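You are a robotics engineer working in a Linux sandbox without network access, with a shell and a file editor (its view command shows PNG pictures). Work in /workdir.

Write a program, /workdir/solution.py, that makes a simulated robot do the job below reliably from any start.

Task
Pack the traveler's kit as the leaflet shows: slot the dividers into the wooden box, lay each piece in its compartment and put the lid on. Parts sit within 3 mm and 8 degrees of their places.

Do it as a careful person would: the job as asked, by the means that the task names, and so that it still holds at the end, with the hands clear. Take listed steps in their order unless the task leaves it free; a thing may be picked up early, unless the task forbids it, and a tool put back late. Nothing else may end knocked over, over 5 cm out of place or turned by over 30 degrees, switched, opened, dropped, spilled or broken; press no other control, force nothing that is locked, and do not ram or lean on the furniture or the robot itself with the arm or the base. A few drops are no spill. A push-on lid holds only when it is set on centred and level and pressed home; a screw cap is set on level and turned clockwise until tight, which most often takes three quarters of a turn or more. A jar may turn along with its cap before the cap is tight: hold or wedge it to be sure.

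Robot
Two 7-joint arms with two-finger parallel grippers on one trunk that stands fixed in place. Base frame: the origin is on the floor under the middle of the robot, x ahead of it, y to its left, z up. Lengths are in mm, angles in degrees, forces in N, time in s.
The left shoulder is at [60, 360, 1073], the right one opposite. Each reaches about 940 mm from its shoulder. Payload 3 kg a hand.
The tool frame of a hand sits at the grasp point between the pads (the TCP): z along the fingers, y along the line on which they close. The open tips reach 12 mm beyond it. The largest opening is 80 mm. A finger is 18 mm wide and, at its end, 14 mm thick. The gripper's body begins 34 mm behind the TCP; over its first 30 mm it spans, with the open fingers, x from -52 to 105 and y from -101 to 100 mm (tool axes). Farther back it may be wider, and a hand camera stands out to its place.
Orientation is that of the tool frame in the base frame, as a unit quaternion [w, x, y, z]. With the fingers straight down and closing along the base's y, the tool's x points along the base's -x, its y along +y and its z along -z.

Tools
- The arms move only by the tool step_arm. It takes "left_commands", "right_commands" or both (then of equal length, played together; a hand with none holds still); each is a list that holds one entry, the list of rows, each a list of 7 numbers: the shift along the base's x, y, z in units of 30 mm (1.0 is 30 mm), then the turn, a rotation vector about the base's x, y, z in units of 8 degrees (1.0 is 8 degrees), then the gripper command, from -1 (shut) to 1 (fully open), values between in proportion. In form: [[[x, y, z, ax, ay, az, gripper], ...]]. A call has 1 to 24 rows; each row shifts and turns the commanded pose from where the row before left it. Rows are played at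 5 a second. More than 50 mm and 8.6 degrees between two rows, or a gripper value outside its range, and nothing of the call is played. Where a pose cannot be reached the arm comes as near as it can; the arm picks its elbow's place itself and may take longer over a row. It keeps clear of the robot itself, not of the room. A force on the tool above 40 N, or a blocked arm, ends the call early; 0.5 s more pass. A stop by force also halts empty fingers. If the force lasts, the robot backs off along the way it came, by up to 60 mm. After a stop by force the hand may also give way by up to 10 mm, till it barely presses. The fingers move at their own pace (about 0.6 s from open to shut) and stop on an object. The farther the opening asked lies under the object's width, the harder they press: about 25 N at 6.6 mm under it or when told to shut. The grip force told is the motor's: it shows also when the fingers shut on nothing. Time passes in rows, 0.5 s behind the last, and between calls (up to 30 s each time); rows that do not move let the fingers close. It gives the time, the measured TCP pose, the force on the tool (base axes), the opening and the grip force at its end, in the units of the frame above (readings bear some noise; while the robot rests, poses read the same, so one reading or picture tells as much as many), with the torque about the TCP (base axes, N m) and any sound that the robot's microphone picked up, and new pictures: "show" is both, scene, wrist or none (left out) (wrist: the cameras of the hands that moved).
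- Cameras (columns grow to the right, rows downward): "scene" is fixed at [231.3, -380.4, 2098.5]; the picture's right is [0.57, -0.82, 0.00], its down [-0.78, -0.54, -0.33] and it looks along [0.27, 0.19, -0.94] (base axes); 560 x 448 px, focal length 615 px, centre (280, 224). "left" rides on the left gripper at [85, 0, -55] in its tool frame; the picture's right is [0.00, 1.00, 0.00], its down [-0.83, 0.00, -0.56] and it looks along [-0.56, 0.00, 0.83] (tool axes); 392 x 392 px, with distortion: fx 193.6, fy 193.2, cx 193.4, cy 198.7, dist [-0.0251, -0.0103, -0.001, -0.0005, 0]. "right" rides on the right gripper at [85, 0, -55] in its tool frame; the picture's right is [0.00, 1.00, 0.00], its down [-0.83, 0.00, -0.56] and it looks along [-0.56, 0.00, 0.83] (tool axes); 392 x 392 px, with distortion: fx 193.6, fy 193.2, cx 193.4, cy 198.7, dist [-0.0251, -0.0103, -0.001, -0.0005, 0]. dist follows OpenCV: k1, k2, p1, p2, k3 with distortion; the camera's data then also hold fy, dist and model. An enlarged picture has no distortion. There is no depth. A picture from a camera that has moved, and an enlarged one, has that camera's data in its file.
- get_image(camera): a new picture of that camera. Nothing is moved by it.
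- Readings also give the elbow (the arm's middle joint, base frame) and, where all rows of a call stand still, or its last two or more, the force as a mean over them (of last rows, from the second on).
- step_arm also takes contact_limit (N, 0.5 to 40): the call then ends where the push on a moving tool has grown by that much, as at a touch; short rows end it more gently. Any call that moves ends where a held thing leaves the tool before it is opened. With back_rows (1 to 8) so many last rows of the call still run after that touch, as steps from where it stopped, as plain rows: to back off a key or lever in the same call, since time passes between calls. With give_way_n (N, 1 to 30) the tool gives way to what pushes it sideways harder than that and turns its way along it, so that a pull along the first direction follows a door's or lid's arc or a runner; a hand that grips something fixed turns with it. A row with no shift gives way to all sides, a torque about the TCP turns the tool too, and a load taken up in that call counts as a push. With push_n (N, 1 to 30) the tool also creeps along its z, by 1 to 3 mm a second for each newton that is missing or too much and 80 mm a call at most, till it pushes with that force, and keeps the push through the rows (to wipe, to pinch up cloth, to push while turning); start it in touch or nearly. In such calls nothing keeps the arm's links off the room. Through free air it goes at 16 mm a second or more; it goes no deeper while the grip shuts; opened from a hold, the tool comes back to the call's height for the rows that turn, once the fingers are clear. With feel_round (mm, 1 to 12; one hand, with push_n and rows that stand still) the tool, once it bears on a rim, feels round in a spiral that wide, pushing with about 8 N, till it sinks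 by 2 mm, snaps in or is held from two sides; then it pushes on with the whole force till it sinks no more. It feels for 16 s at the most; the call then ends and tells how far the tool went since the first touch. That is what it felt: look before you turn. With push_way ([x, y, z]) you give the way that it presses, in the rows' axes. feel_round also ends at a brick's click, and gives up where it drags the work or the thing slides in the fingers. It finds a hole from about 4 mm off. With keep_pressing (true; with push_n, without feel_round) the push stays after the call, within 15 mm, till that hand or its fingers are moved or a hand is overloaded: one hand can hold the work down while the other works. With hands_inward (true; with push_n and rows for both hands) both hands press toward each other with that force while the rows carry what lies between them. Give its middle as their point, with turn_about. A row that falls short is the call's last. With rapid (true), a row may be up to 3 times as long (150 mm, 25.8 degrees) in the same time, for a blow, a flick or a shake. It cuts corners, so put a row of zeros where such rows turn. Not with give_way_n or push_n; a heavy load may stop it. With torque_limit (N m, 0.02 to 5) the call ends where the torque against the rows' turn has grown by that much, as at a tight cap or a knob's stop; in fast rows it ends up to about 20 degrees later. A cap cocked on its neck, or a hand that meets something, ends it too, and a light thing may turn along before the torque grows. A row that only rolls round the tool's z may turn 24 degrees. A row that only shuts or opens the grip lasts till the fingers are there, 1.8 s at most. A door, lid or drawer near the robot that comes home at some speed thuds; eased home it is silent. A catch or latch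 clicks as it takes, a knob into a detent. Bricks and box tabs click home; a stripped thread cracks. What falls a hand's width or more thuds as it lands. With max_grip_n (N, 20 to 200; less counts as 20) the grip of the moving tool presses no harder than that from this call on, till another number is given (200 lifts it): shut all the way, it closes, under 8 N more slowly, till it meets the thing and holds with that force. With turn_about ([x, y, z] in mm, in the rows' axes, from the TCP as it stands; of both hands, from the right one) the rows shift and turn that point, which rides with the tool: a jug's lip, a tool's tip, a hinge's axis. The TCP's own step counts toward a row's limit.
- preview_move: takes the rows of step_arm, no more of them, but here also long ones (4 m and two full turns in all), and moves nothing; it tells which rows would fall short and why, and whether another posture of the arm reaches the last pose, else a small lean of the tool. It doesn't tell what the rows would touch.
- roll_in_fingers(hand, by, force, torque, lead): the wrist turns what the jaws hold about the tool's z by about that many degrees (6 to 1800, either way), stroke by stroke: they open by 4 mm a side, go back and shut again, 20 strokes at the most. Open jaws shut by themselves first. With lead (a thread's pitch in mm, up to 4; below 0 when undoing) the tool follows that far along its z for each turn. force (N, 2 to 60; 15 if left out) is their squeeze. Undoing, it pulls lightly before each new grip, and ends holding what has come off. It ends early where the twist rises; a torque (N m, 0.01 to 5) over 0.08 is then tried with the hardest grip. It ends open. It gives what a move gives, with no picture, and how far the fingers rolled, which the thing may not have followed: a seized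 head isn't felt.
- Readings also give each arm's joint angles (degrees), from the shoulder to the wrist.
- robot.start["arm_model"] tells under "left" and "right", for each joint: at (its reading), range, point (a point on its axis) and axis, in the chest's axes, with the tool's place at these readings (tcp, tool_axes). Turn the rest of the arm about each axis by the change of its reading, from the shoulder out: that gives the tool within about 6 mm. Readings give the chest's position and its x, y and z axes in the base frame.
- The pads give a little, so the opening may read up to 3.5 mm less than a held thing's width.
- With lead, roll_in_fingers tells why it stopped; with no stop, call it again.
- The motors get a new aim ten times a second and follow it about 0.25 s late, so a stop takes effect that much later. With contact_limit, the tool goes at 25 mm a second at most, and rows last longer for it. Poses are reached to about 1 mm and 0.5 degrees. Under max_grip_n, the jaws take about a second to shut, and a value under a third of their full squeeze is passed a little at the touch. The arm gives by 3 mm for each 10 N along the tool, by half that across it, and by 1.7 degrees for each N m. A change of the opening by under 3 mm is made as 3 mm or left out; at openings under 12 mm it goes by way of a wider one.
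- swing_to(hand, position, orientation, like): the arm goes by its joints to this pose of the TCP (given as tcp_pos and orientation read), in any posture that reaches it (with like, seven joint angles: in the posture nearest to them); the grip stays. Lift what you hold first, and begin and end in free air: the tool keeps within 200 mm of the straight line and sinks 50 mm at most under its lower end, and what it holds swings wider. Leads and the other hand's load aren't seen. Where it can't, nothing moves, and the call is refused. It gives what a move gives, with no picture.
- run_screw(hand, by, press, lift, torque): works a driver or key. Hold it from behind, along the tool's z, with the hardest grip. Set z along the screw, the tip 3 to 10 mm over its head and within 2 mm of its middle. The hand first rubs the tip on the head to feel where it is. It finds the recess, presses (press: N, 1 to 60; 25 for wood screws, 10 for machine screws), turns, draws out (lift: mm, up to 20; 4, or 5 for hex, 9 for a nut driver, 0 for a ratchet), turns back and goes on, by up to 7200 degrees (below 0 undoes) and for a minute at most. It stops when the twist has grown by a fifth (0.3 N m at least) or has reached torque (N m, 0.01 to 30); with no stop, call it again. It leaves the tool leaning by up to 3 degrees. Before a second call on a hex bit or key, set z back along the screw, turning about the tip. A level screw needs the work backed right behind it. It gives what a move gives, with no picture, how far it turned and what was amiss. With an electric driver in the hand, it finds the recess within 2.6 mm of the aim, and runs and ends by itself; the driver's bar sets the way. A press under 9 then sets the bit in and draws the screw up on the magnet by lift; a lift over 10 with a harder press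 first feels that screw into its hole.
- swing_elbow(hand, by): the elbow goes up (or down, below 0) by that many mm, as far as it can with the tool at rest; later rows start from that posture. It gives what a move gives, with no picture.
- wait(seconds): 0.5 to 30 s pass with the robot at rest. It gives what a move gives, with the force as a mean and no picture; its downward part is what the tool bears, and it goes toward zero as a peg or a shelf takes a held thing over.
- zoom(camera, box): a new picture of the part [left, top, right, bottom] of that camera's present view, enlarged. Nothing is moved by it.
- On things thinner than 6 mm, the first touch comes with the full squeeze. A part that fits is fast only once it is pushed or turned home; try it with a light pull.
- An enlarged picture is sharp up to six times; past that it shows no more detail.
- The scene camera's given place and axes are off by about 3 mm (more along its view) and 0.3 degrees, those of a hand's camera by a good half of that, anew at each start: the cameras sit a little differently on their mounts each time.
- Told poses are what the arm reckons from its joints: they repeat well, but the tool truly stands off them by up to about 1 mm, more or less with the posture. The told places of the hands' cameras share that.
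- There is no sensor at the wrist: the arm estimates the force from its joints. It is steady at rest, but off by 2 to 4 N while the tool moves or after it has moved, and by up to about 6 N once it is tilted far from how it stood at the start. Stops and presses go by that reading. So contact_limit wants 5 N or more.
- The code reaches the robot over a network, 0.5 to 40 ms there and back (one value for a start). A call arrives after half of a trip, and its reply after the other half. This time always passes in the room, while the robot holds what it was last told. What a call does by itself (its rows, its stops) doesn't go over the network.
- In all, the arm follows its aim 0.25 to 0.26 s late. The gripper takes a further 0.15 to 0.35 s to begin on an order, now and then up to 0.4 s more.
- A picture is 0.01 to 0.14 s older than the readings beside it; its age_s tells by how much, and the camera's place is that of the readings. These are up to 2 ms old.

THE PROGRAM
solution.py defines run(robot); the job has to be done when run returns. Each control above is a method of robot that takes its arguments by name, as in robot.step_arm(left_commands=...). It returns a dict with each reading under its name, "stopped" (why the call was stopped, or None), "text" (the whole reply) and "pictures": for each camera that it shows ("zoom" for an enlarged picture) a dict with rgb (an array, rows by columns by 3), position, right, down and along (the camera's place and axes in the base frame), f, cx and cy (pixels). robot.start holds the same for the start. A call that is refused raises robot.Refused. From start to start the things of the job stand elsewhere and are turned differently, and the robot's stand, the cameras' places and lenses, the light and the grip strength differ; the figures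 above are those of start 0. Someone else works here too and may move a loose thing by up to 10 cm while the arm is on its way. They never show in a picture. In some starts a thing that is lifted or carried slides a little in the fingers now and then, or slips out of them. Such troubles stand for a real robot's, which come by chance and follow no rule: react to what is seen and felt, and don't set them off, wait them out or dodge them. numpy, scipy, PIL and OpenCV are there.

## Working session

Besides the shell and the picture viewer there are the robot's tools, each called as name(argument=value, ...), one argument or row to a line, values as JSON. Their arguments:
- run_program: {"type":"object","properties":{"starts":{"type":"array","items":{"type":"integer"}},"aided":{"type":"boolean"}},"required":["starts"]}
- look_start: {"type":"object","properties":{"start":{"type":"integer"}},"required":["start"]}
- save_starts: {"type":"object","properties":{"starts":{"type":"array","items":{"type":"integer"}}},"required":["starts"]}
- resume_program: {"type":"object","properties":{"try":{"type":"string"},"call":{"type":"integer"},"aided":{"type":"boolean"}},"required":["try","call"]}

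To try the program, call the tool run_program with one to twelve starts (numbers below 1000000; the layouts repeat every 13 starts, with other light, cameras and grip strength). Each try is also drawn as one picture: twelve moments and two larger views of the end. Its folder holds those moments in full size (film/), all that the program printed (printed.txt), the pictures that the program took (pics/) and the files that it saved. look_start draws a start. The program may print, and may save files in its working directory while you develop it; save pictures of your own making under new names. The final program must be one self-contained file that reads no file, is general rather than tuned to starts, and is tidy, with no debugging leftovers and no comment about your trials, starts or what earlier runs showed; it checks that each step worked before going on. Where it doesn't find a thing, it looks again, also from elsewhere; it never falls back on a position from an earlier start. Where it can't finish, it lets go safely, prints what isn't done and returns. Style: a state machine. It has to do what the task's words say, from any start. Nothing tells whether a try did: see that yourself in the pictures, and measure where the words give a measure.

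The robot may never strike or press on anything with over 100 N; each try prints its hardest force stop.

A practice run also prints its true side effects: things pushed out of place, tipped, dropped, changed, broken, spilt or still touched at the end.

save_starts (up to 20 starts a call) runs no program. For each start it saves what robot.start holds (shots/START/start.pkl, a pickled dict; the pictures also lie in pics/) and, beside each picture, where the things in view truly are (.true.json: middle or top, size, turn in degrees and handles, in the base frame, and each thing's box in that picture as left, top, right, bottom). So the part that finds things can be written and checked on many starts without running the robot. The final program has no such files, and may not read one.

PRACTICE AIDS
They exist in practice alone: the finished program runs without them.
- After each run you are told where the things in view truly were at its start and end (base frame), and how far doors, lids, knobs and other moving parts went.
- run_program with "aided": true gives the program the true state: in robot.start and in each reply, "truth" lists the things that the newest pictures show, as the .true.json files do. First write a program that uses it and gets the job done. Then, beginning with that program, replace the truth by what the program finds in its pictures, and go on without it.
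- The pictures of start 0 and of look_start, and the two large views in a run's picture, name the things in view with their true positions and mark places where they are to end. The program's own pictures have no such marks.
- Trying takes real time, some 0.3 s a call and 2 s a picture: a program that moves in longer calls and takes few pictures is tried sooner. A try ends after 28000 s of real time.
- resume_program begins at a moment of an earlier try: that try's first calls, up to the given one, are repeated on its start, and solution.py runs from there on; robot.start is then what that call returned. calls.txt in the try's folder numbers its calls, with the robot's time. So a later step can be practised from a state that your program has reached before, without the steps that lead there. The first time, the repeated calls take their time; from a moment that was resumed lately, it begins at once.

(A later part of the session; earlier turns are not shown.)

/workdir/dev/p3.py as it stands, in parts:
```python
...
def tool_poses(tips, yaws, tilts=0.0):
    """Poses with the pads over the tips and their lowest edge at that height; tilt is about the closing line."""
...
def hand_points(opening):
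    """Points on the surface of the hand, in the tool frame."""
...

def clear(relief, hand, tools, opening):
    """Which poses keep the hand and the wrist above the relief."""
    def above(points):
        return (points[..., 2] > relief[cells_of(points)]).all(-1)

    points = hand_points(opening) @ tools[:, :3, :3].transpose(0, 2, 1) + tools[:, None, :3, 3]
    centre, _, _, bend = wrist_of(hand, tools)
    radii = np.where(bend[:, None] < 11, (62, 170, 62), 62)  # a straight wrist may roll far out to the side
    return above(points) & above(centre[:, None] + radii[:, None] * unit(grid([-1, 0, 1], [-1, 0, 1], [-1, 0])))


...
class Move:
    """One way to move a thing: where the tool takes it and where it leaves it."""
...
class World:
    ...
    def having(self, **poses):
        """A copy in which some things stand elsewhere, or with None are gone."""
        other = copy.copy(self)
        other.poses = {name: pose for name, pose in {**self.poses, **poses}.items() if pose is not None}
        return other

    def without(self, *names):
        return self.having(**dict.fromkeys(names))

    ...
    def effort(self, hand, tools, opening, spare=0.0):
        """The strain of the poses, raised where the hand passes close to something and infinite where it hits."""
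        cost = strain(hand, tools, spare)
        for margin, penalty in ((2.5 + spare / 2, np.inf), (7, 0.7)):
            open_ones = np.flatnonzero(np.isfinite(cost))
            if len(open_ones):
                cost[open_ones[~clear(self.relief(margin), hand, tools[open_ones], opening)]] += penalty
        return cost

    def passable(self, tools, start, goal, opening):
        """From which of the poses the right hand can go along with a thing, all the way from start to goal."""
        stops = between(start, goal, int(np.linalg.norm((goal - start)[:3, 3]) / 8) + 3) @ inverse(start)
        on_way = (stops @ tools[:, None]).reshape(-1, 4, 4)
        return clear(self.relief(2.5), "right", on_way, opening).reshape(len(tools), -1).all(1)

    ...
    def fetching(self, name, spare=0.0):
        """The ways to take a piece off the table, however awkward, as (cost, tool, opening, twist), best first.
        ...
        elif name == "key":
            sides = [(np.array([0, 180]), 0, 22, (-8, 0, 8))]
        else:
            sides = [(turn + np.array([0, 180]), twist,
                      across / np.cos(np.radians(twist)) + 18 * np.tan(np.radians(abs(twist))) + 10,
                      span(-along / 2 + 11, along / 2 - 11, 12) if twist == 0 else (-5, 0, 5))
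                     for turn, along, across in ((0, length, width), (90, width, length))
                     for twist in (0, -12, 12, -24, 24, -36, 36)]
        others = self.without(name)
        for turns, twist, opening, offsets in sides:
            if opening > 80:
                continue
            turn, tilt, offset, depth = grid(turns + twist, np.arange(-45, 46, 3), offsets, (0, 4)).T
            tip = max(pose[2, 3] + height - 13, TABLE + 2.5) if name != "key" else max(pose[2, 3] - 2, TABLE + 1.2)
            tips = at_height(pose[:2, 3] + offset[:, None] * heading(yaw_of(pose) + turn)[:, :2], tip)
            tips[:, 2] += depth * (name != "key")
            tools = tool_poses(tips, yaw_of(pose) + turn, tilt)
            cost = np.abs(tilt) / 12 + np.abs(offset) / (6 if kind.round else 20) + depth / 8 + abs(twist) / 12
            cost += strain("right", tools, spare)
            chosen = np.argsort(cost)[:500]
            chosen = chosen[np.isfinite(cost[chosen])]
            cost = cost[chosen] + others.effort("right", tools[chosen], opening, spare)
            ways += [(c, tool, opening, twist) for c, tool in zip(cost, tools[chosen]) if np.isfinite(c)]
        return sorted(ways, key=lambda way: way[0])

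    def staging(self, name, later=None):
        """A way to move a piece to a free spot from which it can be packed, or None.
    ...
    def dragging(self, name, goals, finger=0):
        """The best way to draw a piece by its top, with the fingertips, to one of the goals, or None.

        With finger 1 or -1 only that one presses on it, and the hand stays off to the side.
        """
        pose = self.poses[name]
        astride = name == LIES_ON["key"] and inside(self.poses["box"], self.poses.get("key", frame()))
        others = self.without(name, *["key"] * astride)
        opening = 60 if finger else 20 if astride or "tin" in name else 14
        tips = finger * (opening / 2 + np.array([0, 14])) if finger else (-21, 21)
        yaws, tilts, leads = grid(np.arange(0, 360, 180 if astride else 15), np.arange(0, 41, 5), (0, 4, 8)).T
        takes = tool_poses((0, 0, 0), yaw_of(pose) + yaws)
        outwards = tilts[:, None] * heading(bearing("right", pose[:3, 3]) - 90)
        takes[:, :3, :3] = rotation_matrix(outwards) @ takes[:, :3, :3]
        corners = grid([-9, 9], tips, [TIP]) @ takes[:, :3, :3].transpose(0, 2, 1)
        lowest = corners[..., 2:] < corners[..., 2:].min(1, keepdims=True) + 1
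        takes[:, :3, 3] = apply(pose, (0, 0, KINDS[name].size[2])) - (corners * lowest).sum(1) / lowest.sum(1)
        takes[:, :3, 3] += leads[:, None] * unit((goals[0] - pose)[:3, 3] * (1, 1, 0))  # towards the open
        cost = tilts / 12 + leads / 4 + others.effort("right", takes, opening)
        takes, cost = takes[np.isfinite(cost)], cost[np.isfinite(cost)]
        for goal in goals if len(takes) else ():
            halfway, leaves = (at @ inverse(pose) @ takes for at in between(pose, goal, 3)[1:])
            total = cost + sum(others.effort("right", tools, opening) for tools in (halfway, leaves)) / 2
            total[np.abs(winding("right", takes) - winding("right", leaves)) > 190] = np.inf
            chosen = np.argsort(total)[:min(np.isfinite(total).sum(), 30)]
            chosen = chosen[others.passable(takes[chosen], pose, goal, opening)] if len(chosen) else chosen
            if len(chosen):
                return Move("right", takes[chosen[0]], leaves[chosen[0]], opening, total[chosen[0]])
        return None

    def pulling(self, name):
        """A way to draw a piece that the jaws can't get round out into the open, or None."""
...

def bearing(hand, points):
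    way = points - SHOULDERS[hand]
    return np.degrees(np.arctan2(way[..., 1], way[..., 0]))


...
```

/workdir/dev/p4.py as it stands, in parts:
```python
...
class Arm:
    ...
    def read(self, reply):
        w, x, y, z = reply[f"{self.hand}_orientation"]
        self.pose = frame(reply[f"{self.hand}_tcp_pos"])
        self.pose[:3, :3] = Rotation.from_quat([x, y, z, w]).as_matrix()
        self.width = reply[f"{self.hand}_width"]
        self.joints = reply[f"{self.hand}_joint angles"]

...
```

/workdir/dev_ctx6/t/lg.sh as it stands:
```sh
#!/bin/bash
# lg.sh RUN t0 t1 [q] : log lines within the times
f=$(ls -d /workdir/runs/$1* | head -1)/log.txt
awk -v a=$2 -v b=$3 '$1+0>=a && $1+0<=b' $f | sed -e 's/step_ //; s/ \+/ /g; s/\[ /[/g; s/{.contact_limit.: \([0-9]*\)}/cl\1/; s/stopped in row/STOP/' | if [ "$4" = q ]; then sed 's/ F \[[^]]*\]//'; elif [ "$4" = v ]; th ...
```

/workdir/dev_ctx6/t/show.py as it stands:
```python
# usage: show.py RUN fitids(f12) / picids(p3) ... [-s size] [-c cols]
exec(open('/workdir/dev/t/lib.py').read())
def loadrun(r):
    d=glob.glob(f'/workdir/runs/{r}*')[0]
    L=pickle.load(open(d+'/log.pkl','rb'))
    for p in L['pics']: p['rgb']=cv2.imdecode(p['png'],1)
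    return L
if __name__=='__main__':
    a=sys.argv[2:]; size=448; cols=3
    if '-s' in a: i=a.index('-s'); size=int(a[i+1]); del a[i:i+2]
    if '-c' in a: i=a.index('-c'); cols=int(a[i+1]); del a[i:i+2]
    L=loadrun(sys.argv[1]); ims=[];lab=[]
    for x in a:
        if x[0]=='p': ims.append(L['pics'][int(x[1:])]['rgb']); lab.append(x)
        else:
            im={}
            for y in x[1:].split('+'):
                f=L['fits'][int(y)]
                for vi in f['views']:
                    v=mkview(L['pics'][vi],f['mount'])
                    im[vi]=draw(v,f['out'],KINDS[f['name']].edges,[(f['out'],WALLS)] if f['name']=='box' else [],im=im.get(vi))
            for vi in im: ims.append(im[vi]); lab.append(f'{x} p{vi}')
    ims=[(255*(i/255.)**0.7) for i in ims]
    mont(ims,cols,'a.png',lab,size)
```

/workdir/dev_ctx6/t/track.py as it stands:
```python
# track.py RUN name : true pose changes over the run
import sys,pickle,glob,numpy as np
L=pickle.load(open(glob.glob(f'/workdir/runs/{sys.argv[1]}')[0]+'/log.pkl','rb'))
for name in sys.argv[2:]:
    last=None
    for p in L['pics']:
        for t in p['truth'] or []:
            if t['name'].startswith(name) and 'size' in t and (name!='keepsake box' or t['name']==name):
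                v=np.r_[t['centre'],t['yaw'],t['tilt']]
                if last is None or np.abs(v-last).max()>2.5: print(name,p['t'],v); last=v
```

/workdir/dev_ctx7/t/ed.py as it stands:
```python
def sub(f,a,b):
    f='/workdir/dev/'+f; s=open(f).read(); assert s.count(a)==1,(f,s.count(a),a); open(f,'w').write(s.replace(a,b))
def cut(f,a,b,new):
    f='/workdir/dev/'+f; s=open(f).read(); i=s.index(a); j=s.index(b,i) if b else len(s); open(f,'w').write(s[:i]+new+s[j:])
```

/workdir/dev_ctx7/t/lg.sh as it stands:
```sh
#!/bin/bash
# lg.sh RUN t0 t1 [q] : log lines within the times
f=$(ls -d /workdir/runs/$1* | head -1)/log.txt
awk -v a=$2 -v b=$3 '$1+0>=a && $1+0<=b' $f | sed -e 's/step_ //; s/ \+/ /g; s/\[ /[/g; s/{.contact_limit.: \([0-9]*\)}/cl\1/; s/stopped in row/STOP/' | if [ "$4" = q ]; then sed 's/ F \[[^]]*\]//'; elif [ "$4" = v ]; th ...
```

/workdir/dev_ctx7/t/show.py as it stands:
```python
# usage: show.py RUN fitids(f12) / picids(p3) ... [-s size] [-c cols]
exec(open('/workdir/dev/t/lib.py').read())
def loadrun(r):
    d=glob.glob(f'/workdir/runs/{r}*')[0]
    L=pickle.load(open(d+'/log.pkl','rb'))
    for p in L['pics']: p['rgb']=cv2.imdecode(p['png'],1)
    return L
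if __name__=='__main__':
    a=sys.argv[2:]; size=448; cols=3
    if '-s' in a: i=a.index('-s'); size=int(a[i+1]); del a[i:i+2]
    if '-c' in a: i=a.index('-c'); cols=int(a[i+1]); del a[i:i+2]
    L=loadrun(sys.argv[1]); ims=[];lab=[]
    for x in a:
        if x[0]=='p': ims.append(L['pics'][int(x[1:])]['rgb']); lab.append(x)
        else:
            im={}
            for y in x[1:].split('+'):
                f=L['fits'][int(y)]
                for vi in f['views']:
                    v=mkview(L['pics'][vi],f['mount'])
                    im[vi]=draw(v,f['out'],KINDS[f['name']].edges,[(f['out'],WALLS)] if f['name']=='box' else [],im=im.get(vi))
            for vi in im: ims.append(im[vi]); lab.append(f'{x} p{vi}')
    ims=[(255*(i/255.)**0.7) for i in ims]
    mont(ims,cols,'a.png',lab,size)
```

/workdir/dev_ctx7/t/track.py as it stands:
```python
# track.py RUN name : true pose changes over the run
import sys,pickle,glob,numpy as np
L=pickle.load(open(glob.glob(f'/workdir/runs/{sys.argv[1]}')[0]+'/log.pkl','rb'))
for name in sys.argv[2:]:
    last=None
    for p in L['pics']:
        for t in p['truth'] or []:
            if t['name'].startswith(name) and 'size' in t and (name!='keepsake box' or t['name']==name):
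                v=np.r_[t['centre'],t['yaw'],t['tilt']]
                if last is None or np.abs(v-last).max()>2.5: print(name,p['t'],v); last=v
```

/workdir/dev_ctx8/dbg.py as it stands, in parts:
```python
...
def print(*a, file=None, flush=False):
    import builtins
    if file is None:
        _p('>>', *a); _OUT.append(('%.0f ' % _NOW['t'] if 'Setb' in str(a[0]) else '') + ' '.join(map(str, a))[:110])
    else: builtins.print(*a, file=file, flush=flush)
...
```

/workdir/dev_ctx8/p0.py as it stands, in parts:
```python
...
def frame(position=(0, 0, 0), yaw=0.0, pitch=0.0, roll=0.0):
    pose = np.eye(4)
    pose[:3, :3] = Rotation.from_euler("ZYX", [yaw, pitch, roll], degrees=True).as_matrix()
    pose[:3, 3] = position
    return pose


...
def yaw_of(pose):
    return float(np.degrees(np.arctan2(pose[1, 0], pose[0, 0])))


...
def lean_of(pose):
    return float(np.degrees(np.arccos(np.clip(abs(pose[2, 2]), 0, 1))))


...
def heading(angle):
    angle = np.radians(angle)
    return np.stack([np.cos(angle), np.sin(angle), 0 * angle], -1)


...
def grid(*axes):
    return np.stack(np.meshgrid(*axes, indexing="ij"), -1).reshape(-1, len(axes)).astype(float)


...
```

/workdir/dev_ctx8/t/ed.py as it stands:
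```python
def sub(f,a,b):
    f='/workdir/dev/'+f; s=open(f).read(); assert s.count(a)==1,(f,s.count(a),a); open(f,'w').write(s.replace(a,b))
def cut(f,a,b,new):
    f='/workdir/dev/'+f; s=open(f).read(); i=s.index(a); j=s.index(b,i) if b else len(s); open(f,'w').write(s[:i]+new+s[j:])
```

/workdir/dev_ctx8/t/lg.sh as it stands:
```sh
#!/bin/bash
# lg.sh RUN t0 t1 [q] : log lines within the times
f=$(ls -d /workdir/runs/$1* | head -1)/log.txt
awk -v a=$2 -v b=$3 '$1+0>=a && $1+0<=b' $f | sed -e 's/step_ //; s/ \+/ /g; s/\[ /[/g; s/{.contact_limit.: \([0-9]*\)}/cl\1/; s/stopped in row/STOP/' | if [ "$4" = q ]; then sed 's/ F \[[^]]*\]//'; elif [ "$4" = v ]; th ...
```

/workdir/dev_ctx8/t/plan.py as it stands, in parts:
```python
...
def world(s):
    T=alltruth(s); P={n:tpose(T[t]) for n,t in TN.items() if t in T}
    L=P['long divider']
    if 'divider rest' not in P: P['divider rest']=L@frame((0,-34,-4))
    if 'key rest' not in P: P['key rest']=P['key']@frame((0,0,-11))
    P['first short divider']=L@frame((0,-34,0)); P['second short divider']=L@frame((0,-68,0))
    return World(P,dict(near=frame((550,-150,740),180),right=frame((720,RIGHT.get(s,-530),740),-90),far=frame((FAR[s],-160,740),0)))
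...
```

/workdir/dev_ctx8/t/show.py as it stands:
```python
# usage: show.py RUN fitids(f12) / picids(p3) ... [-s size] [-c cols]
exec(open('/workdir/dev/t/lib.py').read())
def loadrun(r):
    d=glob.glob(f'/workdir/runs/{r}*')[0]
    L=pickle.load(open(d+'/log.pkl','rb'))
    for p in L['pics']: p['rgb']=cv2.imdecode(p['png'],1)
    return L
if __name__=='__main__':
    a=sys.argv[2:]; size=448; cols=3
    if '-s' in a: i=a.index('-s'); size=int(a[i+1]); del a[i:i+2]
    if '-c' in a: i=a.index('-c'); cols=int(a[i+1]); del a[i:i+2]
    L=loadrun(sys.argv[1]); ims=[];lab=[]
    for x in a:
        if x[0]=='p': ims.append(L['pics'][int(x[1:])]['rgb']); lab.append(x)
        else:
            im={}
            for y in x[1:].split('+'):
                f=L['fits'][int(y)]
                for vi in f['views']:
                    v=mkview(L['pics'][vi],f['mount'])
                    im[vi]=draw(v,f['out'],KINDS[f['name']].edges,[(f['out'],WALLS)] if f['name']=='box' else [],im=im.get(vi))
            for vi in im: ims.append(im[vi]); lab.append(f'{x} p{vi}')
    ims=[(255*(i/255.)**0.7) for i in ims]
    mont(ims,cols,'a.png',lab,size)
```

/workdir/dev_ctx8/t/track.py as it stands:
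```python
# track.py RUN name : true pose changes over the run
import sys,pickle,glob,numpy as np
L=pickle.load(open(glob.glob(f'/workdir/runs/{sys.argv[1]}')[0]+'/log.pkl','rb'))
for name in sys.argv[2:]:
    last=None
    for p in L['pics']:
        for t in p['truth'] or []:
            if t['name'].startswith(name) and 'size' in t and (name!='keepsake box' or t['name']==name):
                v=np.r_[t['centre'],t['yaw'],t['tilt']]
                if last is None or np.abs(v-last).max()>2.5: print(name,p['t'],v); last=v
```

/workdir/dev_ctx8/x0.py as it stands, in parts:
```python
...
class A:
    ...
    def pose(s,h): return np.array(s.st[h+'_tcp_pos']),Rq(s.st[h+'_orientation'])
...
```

```bash
cd /workdir && W=190 dev/t/lg.sh 037_start79 136 196; python3 dev/t/track.py 037_start79 'short divider' | tail -8
```

```text
 136.5 #93 r n3 [774.4, -143.7, 910.2] yaw 118.2 lean 0.2 w 79.9 F [-0.6, 0.2, 2.6] 
 138.8 #94 r n9 [782.4, -126.9, 909.3] yaw 64.8 lean 0.1 w 79.9 F [-1.5, 1.4, 3.7] 
 140.9 #95 r n8 [789.2, -111.5, 909.9] yaw 18.6 lean 0.3 w 79.9 F [1.5, -1.5, 2.2] 
 142.0 #96 swing r n0 [788.7, -111.7, 910.3] yaw 18.9 lean 0.2 w 79.9 F [-0.5, 0.8, 1.0] 
 143.0 fit24 box v[16] q0.91 [763. -121.1 740.1] -61.6/0.0 moved [0.5 0.7 0.1] 0.1 err [1. -0.1 0.1] 0.4 tilt 0
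 143.0 fit25 long divider v[17] q0.98 [763. -121.1 745.1] -61.7/0.0 moved [0. 0.1 0. ] -0.1 err [1. -1.1 0.1] 0.3 tilt 0
 143.0 off long divider [0. 0.1 0. ] -0.1 lean 0.0
 143.0 STATE choose long divider
 145.5 #100 r n9 [648.6, 136.2, 910.2] yaw 40.1 lean 0.3 w 79.9 F [0.7, 0.1, 1.6] 
 146.5 sign first short divider 0.0
 146.5 ident26 first short divider v[18] q0.93 [638.5 129.3 744. ] 101.6/0.0 moved [1.1 -0.7 0. ] 0.1 err [0.5 -0.7 0. ] -179.4 tilt 0
 146.5 STATE plan_packing first short divider
 146.5 STATE fetch first short divider
 149.3 #103 r n11 [635.0, 148.2, 909.8] yaw 101.8 lean 0.0 w 40.0 F [1.8, -1.3, 2.3] 
 150.6 #104 swing r n0 [634.6, 147.8, 910.1] yaw 101.4 lean 0.1 w 40.0 F [1.9, -0.9, 2.1] 
 151.7 #105 r n3 [635.0, 148.3, 828.6] yaw 101.4 lean 0.2 w 40.0 F [-0.2, 0.5, 1.5] 
 152.7 fit27 first short divider v[19] q0.98 [638. 129.2 744. ] 101.5/0.0 moved [0. 0.5 0. ] -0.1 err [0. -0.8 0. ] -179.5 tilt 0
 153.9 #108 r n3 [634.3, 148.0, 784.7] yaw 101.4 lean 0.2 w 15.9 F [2.2, -1.2, 4.3] 
 155.6 #109 r n6 [634.6, 147.8, 767.2] yaw 101.4 lean 0.2 w 15.9 F [1.1, -0.8, -0.2] cl10 
 156.7 #110 r n1 [634.8, 147.8, 767.4] yaw 101.4 lean 0.1 w 2.2 F [1.7, -0.6, 1.2] 
 158.0 #111 r n4 [634.0, 147.5, 782.1] yaw 101.4 lean 0.2 w 2.2 F [0.9, -1.3, 1.7] 
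 158.0 STATE level first short divider
 159.1 #112 r n3 [634.1, 147.8, 830.8] yaw 101.4 lean 0.2 w 2.2 F [0.0, -0.5, 0.1] 
 160.3 #113 r n13 [656.3, 109.6, 830.9] yaw 84.1 lean 0.2 w 0.0 F [-0.2, -0.9, 0.8] STOP 4 (right hand): the held thing left the tool; the commanded pose is now the measured one 
 160.3 SETBACK the held thing slipped out of the fingers
 160.3 >> Setback: the held thing slipped out of the fingers.
 160.3 STATE recover first short divider
 161.4 #114 r n3 [656.4, 109.5, 831.0] yaw 84.1 lean 0.2 w 0.0 F [-0.8, 0.5, 2.0] 
 162.9 #115 r n3 [656.4, 109.6, 831.0] yaw 84.1 lean 0.2 w 15.9 F [-0.9, 0.5, 2.3] 
 163.6 #116 r n1 [656.4, 109.6, 831.0] yaw 84.1 lean 0.2 w 15.9 F [-0.9, 0.6, 2.2] 
 164.3 #117 r n1 [656.4, 109.6, 831.0] yaw 84.1 lean 0.2 w 15.9 F [-0.8, 0.6, 2.2] 
 164.3 STATE survey first short divider
 166.4 #118 r n8 [656.0, 109.0, 1084.4] yaw 84.0 lean 0.2 w 79.9 F [2.0, -0.7, 2.9] 
 168.7 #119 r n8 [567.9, 37.4, 1084.2] yaw 37.9 lean 0.2 w 79.9 F [-0.2, 0.8, 2.5] 
 169.9 #120 swing r n0 [568.5, 36.9, 1085.3] yaw 37.9 lean 0.0 w 79.9 F [-0.6, -1.1, 1.0] 
 173.0 #123 r n8 [673.2, -161.1, 1084.8] yaw 17.9 lean 0.2 w 79.9 F [-0.5, 0.0, 0.2] 
 175.8 #126 r n6 [704.6, -350.0, 1085.3] yaw -1.8 lean 0.4 w 79.9 F [-0.3, -0.9, 1.4] 
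 177.0 #127 swing r n0 [705.1, -350.6, 1085.7] yaw -1.8 lean 0.3 w 79.9 F [1.5, -1.5, 2.1] 
 177.8 #128 r n1 [704.7, -381.9, 1085.2] yaw -1.7 lean 0.4 w 79.9 F [-0.5, 1.8, 0.3] 
 178.8 fit28 box v[20, 21, 22] q0.86 [763. -121.5 740.1] 118.1/0.0 moved [-1.8 -0.2 0.1] 1.1 err [1. -0.5 0.1] -179.9 tilt 0
 178.8 fit29 lid v[20, 21, 22] q1.00 [824.8 147.7 740. ] 75.2/0.0 moved [0.1 0.1 0. ] 0.0 err [0.8 -0.3 -10.5] -179.8 tilt 0
 178.8 fit30 divider rest v[20, 21, 22] q0.66 [637.8 129. 740. ] 101.0/0.0 moved [0.1 -5.8 0. ] 0.1 
 178.8 fit31 pink tickets v[20, 21, 22] q1.00 [627.8 -424.6 740. ] 36.0/0.0 moved [0.2 -0. 0. ] -0.1 err [0.8 -0.6 0. ] 0.0 tilt 0
 178.8 fit32 stamp box v[20, 21, 22] q0.64 [613.3 -37.9 740. ] 47.3/0.0 moved [-0.1 0.1 0. ] 0.1 err [0.3 -0.9 -0.1] -179.7 tilt 0
 178.8 fit33 teal tape v[20, 21, 22] q0.95 [913.3 -123. 740. ] 0.0/0.0 moved [1.3 0.3 0. ] 0.0 err [0.3 -1. 0.5] -162.0 tilt 0
 178.8 fit34 red tape v[20, 21, 22] q0.85 [600.4 -258.7 740. ] 0.0/0.0 moved [0.2 0. 0. ] 0.0 err [0.4 -1.7 0.5] 128.0 tilt 0
 178.8 fit35 tree tin v[20, 21, 22] q0.73 [834.1 -460.4 740. ] 0.0/0.0 moved [-0.1 0. 0. ] 0.0 err [1.1 -1.4 0. ] -161.0 tilt 0
 178.8 fit36 manila tags v[20, 21, 22] q0.90 [782.6 -365.5 740. ] 135.6/0.0 moved [0.1 -0.1 0. ] -0.0 err [1.6 -1.5 0.4] 179.6 tilt 0
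 178.8 fit37 key rest v[20, 21, 22] q0.81 [670.4 -239.7 740. ] 107.1/0.0 moved [-0. -0. 0.] -0.2 err [0.4 -0.7 0.5] -179.9 tilt 0
 178.8 fit38 bee tin v[20, 21, 22] q0.62 [898.6 -335.8 740. ] 0.0/0.0 moved [-0.1 0.3 0. ] 0.0 err [2.6 -0.8 0. ] -111.0 tilt 0
 178.8 dividers {'first': [675.0, 147.0, 102.0], 'secon': [605.0, 121.0, 101.0]}
 178.8 STATE choose first short divider
 182.3 #131 r n1 [705.2, -351.0, 1085.3] yaw -1.9 lean 0.3 w 79.9 F [-0.3, -1.3, 1.9] 
 184.4 #132 r n8 [679.7, -109.8, 1085.2] yaw 18.9 lean 0.1 w 79.9 F [1.7, -1.8, 3.1] 
 185.6 #133 swing r n0 [679.6, -109.5, 1085.2] yaw 18.9 lean 0.2 w 79.9 F [2.0, 0.4, 0.7] 
 187.8 #134 r n8 [651.7, 127.6, 1086.0] yaw 39.4 lean 0.1 w 79.9 F [0.9, -3.1, 0.2] 
 188.5 #135 r n1 [651.8, 127.6, 1085.0] yaw 39.4 lean 0.1 w 79.9 F [1.9, -3.2, 0.3] 
 190.2 #136 r n6 [653.7, 129.7, 910.4] yaw 39.4 lean 0.1 w 79.9 F [-0.5, 0.2, 2.6] 
 191.2 sign first short divider 0.0
 191.2 ident39 first short divider v[23] q0.31 [675.7 149.9 744. ] 101.5/0.0 moved [2.8 -1.6 0. ] -0.7 err [39.7 35.9 2. ] -177.5 tilt 90
 191.2 SETBACK the first short divider is not where it was
 191.2 >> Setback: the first short divider is not where it was.
 191.2 STATE recover first short divider
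 192.0 #139 r n1 [653.7, 129.8, 909.8] yaw 39.4 lean 0.1 w 79.9 F [-0.6, -1.5, 1.3] 
 192.7 #140 r n1 [653.7, 129.8, 909.7] yaw 39.4 lean 0.1 w 79.9 F [-0.6, -1.6, 1.3] 
 192.7 STATE survey first short divider
 194.5 #141 r n6 [651.2, 127.3, 1085.1] yaw 39.4 lean 0.1 w 79.9 F [-0.1, -0.5, 1.0] 
short divider 346.9 [605. 123. 755. -79.   0.]
short divider 346.9 [636. 114. 753. -81.  90.]
short divider 351.6 [605. 123. 755. -79.   0.]
short divider 351.6 [636. 114. 753. -81.  90.]
short divider 364.4 [605. 123. 755. -79.   0.]
short divider 364.4 [636. 114. 753. -81.  90.]
short divider 370.6 [605. 123. 755. -79.   0.]
short divider 370.6 [636. 114. 753. -81.  90.]
```

```bash
cd /workdir && W=190 dev/t/lg.sh 037_start92 196 216;  W=190 dev/t/lg.sh 037_start92 216 280 v | grep -v " fit[0-9]* \(pink\|stamp\|teal\|red\|tree\|mani\|key\|bee\|lid\)"; python3 dev/t/track.py 037_start92 'short divider' | tail -3
```

```text
 197.1 #139 r n9 [636.2, 150.6, 909.9] yaw 41.5 lean 0.2 w 79.7 F [0.9, -0.6, 0.2] 
 198.1 sign second short divider 0.0
 198.1 ident34 second short divider v[26] q0.97 [605.2 123.2 744. ] 101.2/0.0 moved [0.6 -0.7 0. ] -0.1 err [0.2 0.2 0. ] -179.8 tilt 0
 198.1 STATE plan_packing second short divider
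 198.1 STATE fetch second short divider
 200.8 #142 r n10 [601.5, 141.5, 910.6] yaw 101.2 lean 0.3 w 39.8 F [-0.1, -0.4, 2.3] 
 201.8 #143 swing r n0 [602.0, 141.9, 910.4] yaw 101.1 lean 0.4 w 39.8 F [-1.2, -0.8, -0.2] 
 202.9 #144 r n3 [602.1, 141.6, 828.4] yaw 101.1 lean 0.3 w 39.8 F [0.1, -1.4, 1.7] 
 204.0 fit35 second short divider v[27] q0.99 [605. 123.2 744. ] 101.2/0.0 moved [0. 0.2 0. ] -0.0 err [0. 0.2 0. ] -179.8 tilt 0
 205.2 #147 r n3 [601.4, 141.9, 785.1] yaw 101.1 lean 0.2 w 15.8 F [0.1, 0.6, 1.6] 
 206.9 #148 r n6 [601.0, 142.1, 767.2] yaw 101.1 lean 0.2 w 15.8 F [1.0, -0.7, 2.8] cl10 
 208.0 #149 r n1 [601.0, 142.1, 767.3] yaw 101.1 lean 0.2 w 2.0 F [0.8, -0.7, 2.9] 
 209.4 #150 r n4 [601.1, 142.1, 781.5] yaw 101.1 lean 0.2 w 2.0 F [0.4, 0.5, -0.6] 
 209.4 STATE level second short divider
 210.5 #151 r n3 [601.0, 142.1, 831.3] yaw 101.1 lean 0.2 w 2.0 F [0.6, -1.1, -0.1] 
 211.8 #152 r n13 [638.5, 87.8, 831.5] yaw 77.7 lean 0.3 w 0.0 F [0.3, 0.5, 0.4] STOP 5 (right hand): the held thing left the tool; the commanded pose is now the measured one 
 211.8 SETBACK the held thing slipped out of the fingers
 211.8 >> Setback: the held thing slipped out of the fingers.
 211.8 STATE recover second short divider
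 212.9 #153 r n3 [638.6, 87.7, 831.4] yaw 77.7 lean 0.3 w 0.0 F [-0.4, 0.3, 0.3] 
 214.4 #154 r n3 [638.6, 87.7, 831.5] yaw 77.7 lean 0.3 w 16.0 F [-0.3, 0.2, 0.3] 
 215.2 #155 r n1 [638.6, 87.7, 831.4] yaw 77.7 lean 0.3 w 16.0 F [-0.3, 0.3, 0.2] 
 215.9 #156 r n1 [638.6, 87.7, 831.4] yaw 77.7 lean 0.3 w 16.0 F [-0.3, 0.3, 0.3] 
 215.9 STATE survey second short divider
 230.3 fit36 box v[28, 29, 30] q0.93 [755.6 -140. 740.4] 117.8/0.0 moved [-0.7 3. 0.4] 0.8 err [0.6 -0. 0.4] 179.8 tilt 0
 230.3 fit38 divider rest v[28, 29, 30] q0.72 [638.5 130.3 740. ] 101.2/0.0 moved [0.2 -3.3 0. ] -0.0 
 230.3 dividers {'secon': [675.0, 148.0, 103.0]}
 230.3 STATE choose second short divider
 230.3 STATE slide_box second short divider
 244.8 fit47 box v[31] q0.83 [755.4 -140.3 740.5] -62.3/0.0 moved [0.1 -0.4 0.5] -0.1 err [0.4 -0.3 0.5] -0.3 tilt 0
 252.5 fit48 box v[32] q0.90 [755.2 -140.3 740.1] -62.3/0.0 moved [-0. -0.1 0.1] 0.0 err [0.2 -0.3 0.1] -0.3 tilt 0
 272.4 fit49 box v[33] q0.89 [724. -130.7 740. ] -42.4/0.0 moved [0.7 -0.3 -0. ] -0.2 err [-0. -0.7 -0. ] -0.4 tilt 0
 272.4 STATE choose second short divider
 275.9 sign second short divider 0.0
 275.9 ident50 second short divider v[34] q0.25 [675.6 150.2 744. ] 101.2/0.0 moved [2.1 -1.3 0. ] -1.5 err [74.6 60.2 2. ] -146.8 tilt 94
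 275.9 SETBACK the second short divider is not where it was
 275.9 >> Setback: the second short divider is not where it was.
 275.9 STATE recover second short divider
 277.4 STATE survey second short divider
short divider 398.4 [ 691. -100.  756. -132.    0.]
short divider 411.6 [ 601.   90.  753. -112.   94.]
short divider 411.6 [ 691. -100.  756. -132.    0.]
```

```bash
cd /workdir && W=190 dev/t/lg.sh 037_start105 305 360 v | grep -v " fit[0-9]* \(pink\|stamp\|teal\|red\|mani\|key\|lid\|div\)"; python3 dev/t/show.py 037_start105 p$(grep -E "ident[0-9]+ tree" runs/037_start105/log.txt | tail -1 | sed 's/.*v\[\([0-9]*\)\].*/\1/') -s 400 -c 3; cp view/a.png view/b.png; python3 - <<'E'
import cv2,numpy as np,glob
ims=[cv2.imread(sorted(glob.glob(f'/workdir/runs/037_start{s}/film/*'))[-1]) for s in (79,92,105)]
print([i.shape for i in ims])
a=[cv2.resize(ims[0][130:260,110:270],None,fx=3.4,fy=3.4,interpolation=cv2.INTER_CUBIC),cv2.resize(ims[1][130:260,110:270],None,fx=3.4,fy=3.4,interpolation=cv2.INTER_CUBIC),cv2.resize(ims[2][260:390,400:560],None,fx=3.4,fy=3.4,interpolation=cv2.INTER_CUBIC)]
cv2.imwrite('/workdir/view/a.png',np.hstack(a))
E
```

```text
 309.4 fit49 box v[41] q0.89 [764. -110.8 740.5] -61.8/0.0 moved [0.2 -0. 0.5] -0.0 err [0. -0.8 0.5] 0.2 tilt 0
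 309.4 fit50 box v[42] q0.83 [763.8 -111.2 740.5] -61.8/0.0 moved [0.2 -0.3 0. ] 0.0 err [-0.2 -1.2 0.5] 0.2 tilt 0
 309.4 ident51 bee tin v[43] q0.78 [756.9 -24.6 745.5] -62.8/0.0 moved [-0.1 0.4 0. ] -1.0 err [-0.1 0.4 0.5] -0.8 tilt 0
 309.4 ident52 bee tin v[44] q0.79 [757.1 -24.8 745.5] -62.8/0.0 moved [0.2 0.4 0. ] -1.0 err [0.1 0.2 0.5] -0.8 tilt 0
 309.4 ident53 bee tin v[44] q0.66 [757.3 -25. 745.5] 147.0/0.0 moved [1.3 -1. 0. ] 147.0 err [0.3 -0. 0.5] -151.0 tilt 0
 309.4 off bee tin [0.2 0.4 0. ] -1.0 lean 0.0
 309.4 STATE choose bee tin
 314.9 ident54 tree tin v[45] q0.83 [834. -459.6 740. ] 161.0/0.0 moved [0.8 0.1 0. ] 161.0 err [1. -0.6 0. ] 0.0 tilt 0
 314.9 STATE plan_packing tree tin
 314.9 STATE fetch tree tin
 323.3 fit55 tree tin v[46] q0.67 [833.7 -459.8 740. ] 161.0/0.0 moved [0.2 0.4 0. ] -0.0 err [0.7 -0.8 0. ] 0.0 tilt 0
 323.3 sign tree tin 0.0
 327.5 SETBACK the fingers found no tree tin
 327.5 >> Setback: the fingers found no tree tin.
 327.5 STATE recover tree tin
 330.7 STATE survey tree tin
 348.0 fit56 box v[47, 48, 49] q0.90 [763.8 -110.3 739.9] 118.1/0.0 moved [-1.2 -1.3 -0.1] -4.9 err [-0.2 -0.3 -0.1] -179.9 tilt 0
 348.0 fit63 tree tin v[47, 48, 49] q0.00 [834.2 -459.5 740. ] 161.0/0.0 moved [-0.1 -0.1 0. ] -0.0 err [65.2 47.5 0. ] 4.0 tilt 0
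 348.0 fit66 tree tin v[47, 48, 49] q0.78 [768.8 -507.4 740. ] 0.0/0.0 moved [-1.2 0.6 0. ] 0.0 err [-0.2 -0.4 0. ] -157.0 tilt 0
 348.0 STATE choose tree tin
 355.5 ident67 tree tin v[50] q0.87 [769.5 -507.8 740. ] 157.0/0.0 moved [0.7 -0.3 0. ] 157.0 err [0.5 -0.8 0. ] 0.0 tilt 0
 355.5 STATE plan_packing tree tin
 355.5 STATE plan_clearing tree tin
 355.5 SETBACK no way to the tree tin was found
 355.5 >> Setback: no way to the tree tin was found.
 355.5 STATE recover tree tin
 358.7 STATE survey tree tin
[(400, 640, 3), (400, 640, 3), (400, 640, 3)]
```

View /workdir/view/a.png

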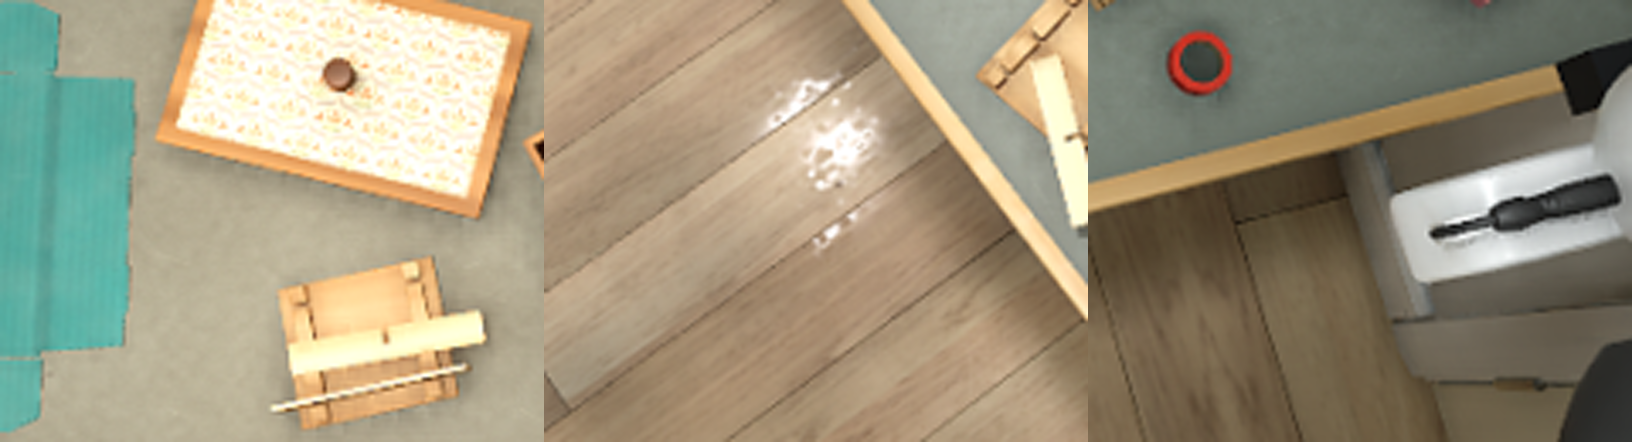

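```bash
cd /workdir && cat > dev/t/wallmap.py <<'E'
exec(open('/workdir/dev/t/plan.py').read().split("\nif __name__")[0])
name=sys.argv[1]; yaw=float(sys.argv[2]) if len(sys.argv)>2 else 0
w0=world(1); w0=w0.without(*[n for n in w0.poses if n!='box']); w0.poses['box']=frame((760,-110,740),-62)
print('wall',w0.wall)
for gap in (20,26,32,38,44,50,56,64,75):
    row=[]
    for x in (570,610,650,690,730,770,810,850,890,920):
        w=w0.having(**{name:frame((x,w0.wall+gap,740),yaw)})
        f=w.fetching(name)
        if f: row.append(f'F{lean_of(f[0][1]):02.0f}' if w.staging(name) else 'f--')
        else:
            p=w.pulling(name); row.append(f'P{lean_of(p.take):02.0f}' if p else ' . ')
    print(gap,' '.join(row),flush=True)
E
export OMP_NUM_THREADS=1; (python3 dev/t/wallmap.py 'tree tin' > /tmp/a.txt & python3 dev/t/wallmap.py 'pink tickets' 10 > /tmp/b.txt; wait); cat /tmp/a.txt /tmp/b.txt
```

```text
wall -550.0
20  .   .   .   .   .   .   .   .   .   . 
26  .   .   .   .   .   .   .   .   .   . 
32  .   .   .   .   .   .   .   .   .   . 
38  .   .   .   .   .   .   .   .   .   . 
44 P00 P00 P00 P00 P00 P00 P00 P00 P05  . 
50 P05 P05 P05 P05 P05 P05 P05 F09 P10 P35
56 F00 F00 F00 F00 F03 F03 F03 F12 F30 P30
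64 F00 F00 F00 F00 F00 F00 F00 F09 F24 F39
75 F00 F00 F00 F00 F00 F00 F00 F09 F27 F39
wall -550.0
20  .   .   .   .   .   .   .   .   .   . 
26  .   .   .   .   .   .   .  F30  .   . 
32  .   .   .   .   .   .  F24 F24  .   . 
38  .   .   .   .  F18 F18 F18 F18  .   . 
44  .  F12 F12 F12 F12 F12 F12 F12  .   . 
50 F06 F06 F06 F06 F06 F06 F06 F06 P25 P30
56 F00 F00 F00 F00 F00 F00 F00 F09 P25 P30
64 F00 F00 F00 F00 F00 F00 F00 F09 F36 P30
75 F00 F00 F00 F00 F00 F00 F00 F09 F33 P30
```

```bash
cd /workdir && python3 - <<'E'
exec(open('/workdir/dev/t/ed.py').read())
sub('p3.py','''            chosen = np.argsort(cost)[:500]
            chosen = chosen[np.isfinite(cost[chosen])]
            cost = cost[chosen] + others.effort("right", tools[chosen], opening, spare)
''','''            chosen = cheapest(cost, len(cost))
            chosen = chosen[clear(relief, "right", tools[chosen], opening, 23)][:500]
            cost = cost[chosen] + others.effort("right", tools[chosen], opening, spare)
''')
sub('p3.py','''        others = self.without(name)
        for turns, twist, opening, offsets in sides:
''','''        others = self.without(name)
        relief = others.relief(2.5)
        for turns, twist, opening, offsets in sides:
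''')
sub('p3.py','''def clear(relief, hand, tools, opening):
    """Which poses keep the hand and the wrist above the relief."""
''','''def clear(relief, hand, tools, opening, stride=1):
    """Which poses keep the hand and the wrist above the relief; with a stride it is only a quick first check."""
''')
sub('p3.py','points = hand_points(opening) @ tools','points = hand_points(opening)[::stride] @ tools')
sub('p3.py','''            chosen = np.argsort(total)[:min(np.isfinite(total).sum(), 30)]
            chosen = chosen[others.passable(takes[chosen], pose, goal, opening)] if len(chosen) else chosen
            if len(chosen):
                return Move("right", takes[chosen[0]], leaves[chosen[0]], opening, total[chosen[0]])
''','''            chosen = cheapest(total, 30)
            for best in chosen[others.passable(takes[chosen], pose, goal, opening)]:
                return Move("right", takes[best], leaves[best], opening, total[best])
''')
sub('p3.py','opening).reshape(len(tools), -1).all(1)','opening).reshape(-1, len(stops)).all(1)')
sub('p3.py','''def bearing(hand, points):
''','''def cheapest(costs, count):
    """The indices of so many of the finite costs at most, the lowest first."""
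    return np.argsort(costs)[:min(np.isfinite(costs).sum(), count)]


def bearing(hand, points):
''')
sub('p3.py','''        yaws, tilts, leads = grid(np.arange(0, 360, 180 if astride else 15), np.arange(0, 41, 5), (0, 4, 8)).T
        takes = tool_poses((0, 0, 0), yaw_of(pose) + yaws)
        outwards = tilts[:, None] * heading(bearing("right", pose[:3, 3]) - 90)
''','''        ways = (0, -45, -90, -135) if pose[1, 3] < self.wall + 70 else (0,)  # outwards, or round towards the wall
        yaws, tilts, ways, leads = grid(np.arange(0, 360, 180 if astride else 15), np.arange(0, 41, 5), ways, (0, 4, 8)).T
        takes = tool_poses((0, 0, 0), yaw_of(pose) + yaws)
        outwards = tilts[:, None] * heading(bearing("right", pose[:3, 3]) + ways - 90)
''')
sub('p3.py','''        for margin, penalty in ((2.5 + spare / 2, np.inf), (7, 0.7)):
            open_ones = np.flatnonzero(np.isfinite(cost))
            if len(open_ones):
                cost[open_ones[~clear(self.relief(margin), hand, tools[open_ones], opening)]] += penalty
''','''        hard, soft = self.relief(2.5 + spare / 2), self.relief(7)
        for relief, stride, penalty in ((hard, 23, np.inf), (hard, 1, np.inf), (soft, 1, 0.7)):
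            open_ones = np.flatnonzero(np.isfinite(cost))
            cost[open_ones[~clear(relief, hand, tools[open_ones], opening, stride)]] += penalty
''')
E
export OMP_NUM_THREADS=1; time (python3 dev/t/wallmap.py 'tree tin' > /tmp/a.txt & python3 dev/t/wallmap.py 'pink tickets' 10 > /tmp/b.txt; wait); cat /tmp/a.txt /tmp/b.txt; cat dev/t/wall.py | head -20
```

```text
wall -550.0
20  .   .   .   .   .   .   .   .   .   . 
26  .   .   .   .   .  P35 P35 F30  .   . 
32  .  P20 P20 P40 P40 P40 F21 F27  .   . 
38 P40 P40 P40 P35 F15 F15 F15 F24  .   . 
44 F09 F09 F09 F09 F09 F09 F09 F18 P35 P20
50 F03 F03 F03 F03 F03 F03 F03 F09 P30 P35
56 F00 F00 F00 F00 F03 F03 F03 F12 F30 P30
64 F00 F00 F00 F00 F00 F00 F00 F09 F33 F39
75 F00 F00 F00 F00 F00 F00 F00 F09 F27 F39
wall -550.0
20  .   .   .   .   .   .   .   .   .   . 
26  .   .   .   .  P30 P40 P40 F30  .   . 
32  .   .   .  P40 P40 P40 F24 F24  .   . 
38  .  P30 P35 P40 F18 F18 F18 F18 P35  . 
44 P30 F12 F12 F12 F12 F12 F12 F12 P35  . 
50 F06 F06 F06 F06 F06 F06 F06 F06 P25 P30
56 F00 F00 F00 F00 F00 F00 F00 F09 P25 P30
64 F00 F00 F00 F00 F00 F00 F00 F09 F36 P30
75 F00 F00 F00 F00 F00 F00 F00 F09 F33 P30
exec(open('/workdir/dev/t/lib.py').read())
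import re,os
H=hand_points(40)
for r in sorted(glob.glob('/workdir/runs/01[5-9]*')+glob.glob('/workdir/runs/02*')):
    if not os.path.exists(r+'/log.txt'): continue
    lay=int(r.split('start')[1])%13; edge={4:-630,10:-580}.get(lay,-530); out=[]
    for l in open(r+'/log.txt'):
        m=re.match(r'\s*([\d.]+) #\d+ \w+ r n\d+ \[(.*?)\] yaw (\S+) lean (\S+)',l)
        if not m: continue
        p=eval(m[2]); yaw,lean=float(m[3]),float(m[4])
        if p[1]>edge+130: continue
        T=upright(*p,yaw)
        if lean>2: 
            T[:3,:3]=rotation_matrix(lean*heading(yaw-90 if abs(yaw)<90 else yaw+90))@T[:3,:3]
        P=apply(T,H); i=P[:,1].argmin()
        if P[i,1]<edge-14 or '40 N' in l: out.append('%s:%.0f(y%.0f l%.0f z%.0f)%s'%(m[1],P[i,1]-edge,yaw,lean,P[i,2],'STOP' if '40 N' in l else ''))
    if out: print(os.path.basename(r),lay,' '.join(out[:7]))
real	0m10.429s
user	0m19.714s
sys	0m0.559s
```

```bash
cd /workdir && wc -l dev/p?.py && awk 'length>120 {print FILENAME": "FNR}' dev/p?.py; cat dev/build.sh; ls dev dev/t; cp -r dev dev_ctx9
```

```text
   105 dev/p0.py
   164 dev/p1.py
   414 dev/p2.py
   484 dev/p3.py
   186 dev/p4.py
   670 dev/p5.py
  2023 total
dev/p3.py: 279
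#!/bin/bash
# usage: build.sh [final | dbg [experiment.py]]
cd /workdir/dev
if [ "$1" = final ]; then cat p[0-9].py > ../solution.py; else cat p[0-9].py dbg.py $2 > ../solution.py; fi
python3 -c "import ast;ast.parse(open('/workdir/solution.py').read())" && wc -l ../solution.py
dev:
build.sh
d2.pkl
d3.pkl
d4.pkl
dbg.py
e1.py
e2.py
e3.py
e4.py
e5.py
e6.py
inj1.py
layouts.py
mont.py
p0.py
p1.py
p2.py
p3.py
p4.py
p5.py
p5_old.txt
t
x0.py
x1.py
x2.py
x3.py
x4.py
xlid.py

dev/t:
bend.py
bias.py
box.py
boxreg.py
col.py
dims.py
dims2.py
dims3.py
dims4.py
dims5.py
dragmc.py
ed.py
end033.txt
endchk.py
ev.py
heldturn.py
heldturn2.py
heldturn3.py
key.py
key2.py
key3.py
key4.py
leaf.py
lg.sh
lib.py
lidstat.py
near.py
path.py
pieceerr.py
plan.py
planall.sh
pv.py
q.py
q6.py
q7.py
qs.py
qs2.py
qs3.py
refit.py
reg.py
rum.py
seal.py
seal2.py
shapes.py
shapes2.py
show.py
simplan.py
surv.py
svreg.py
track.py
wall.py
wallmap.py
wid.py
wr.py
zs.py
```

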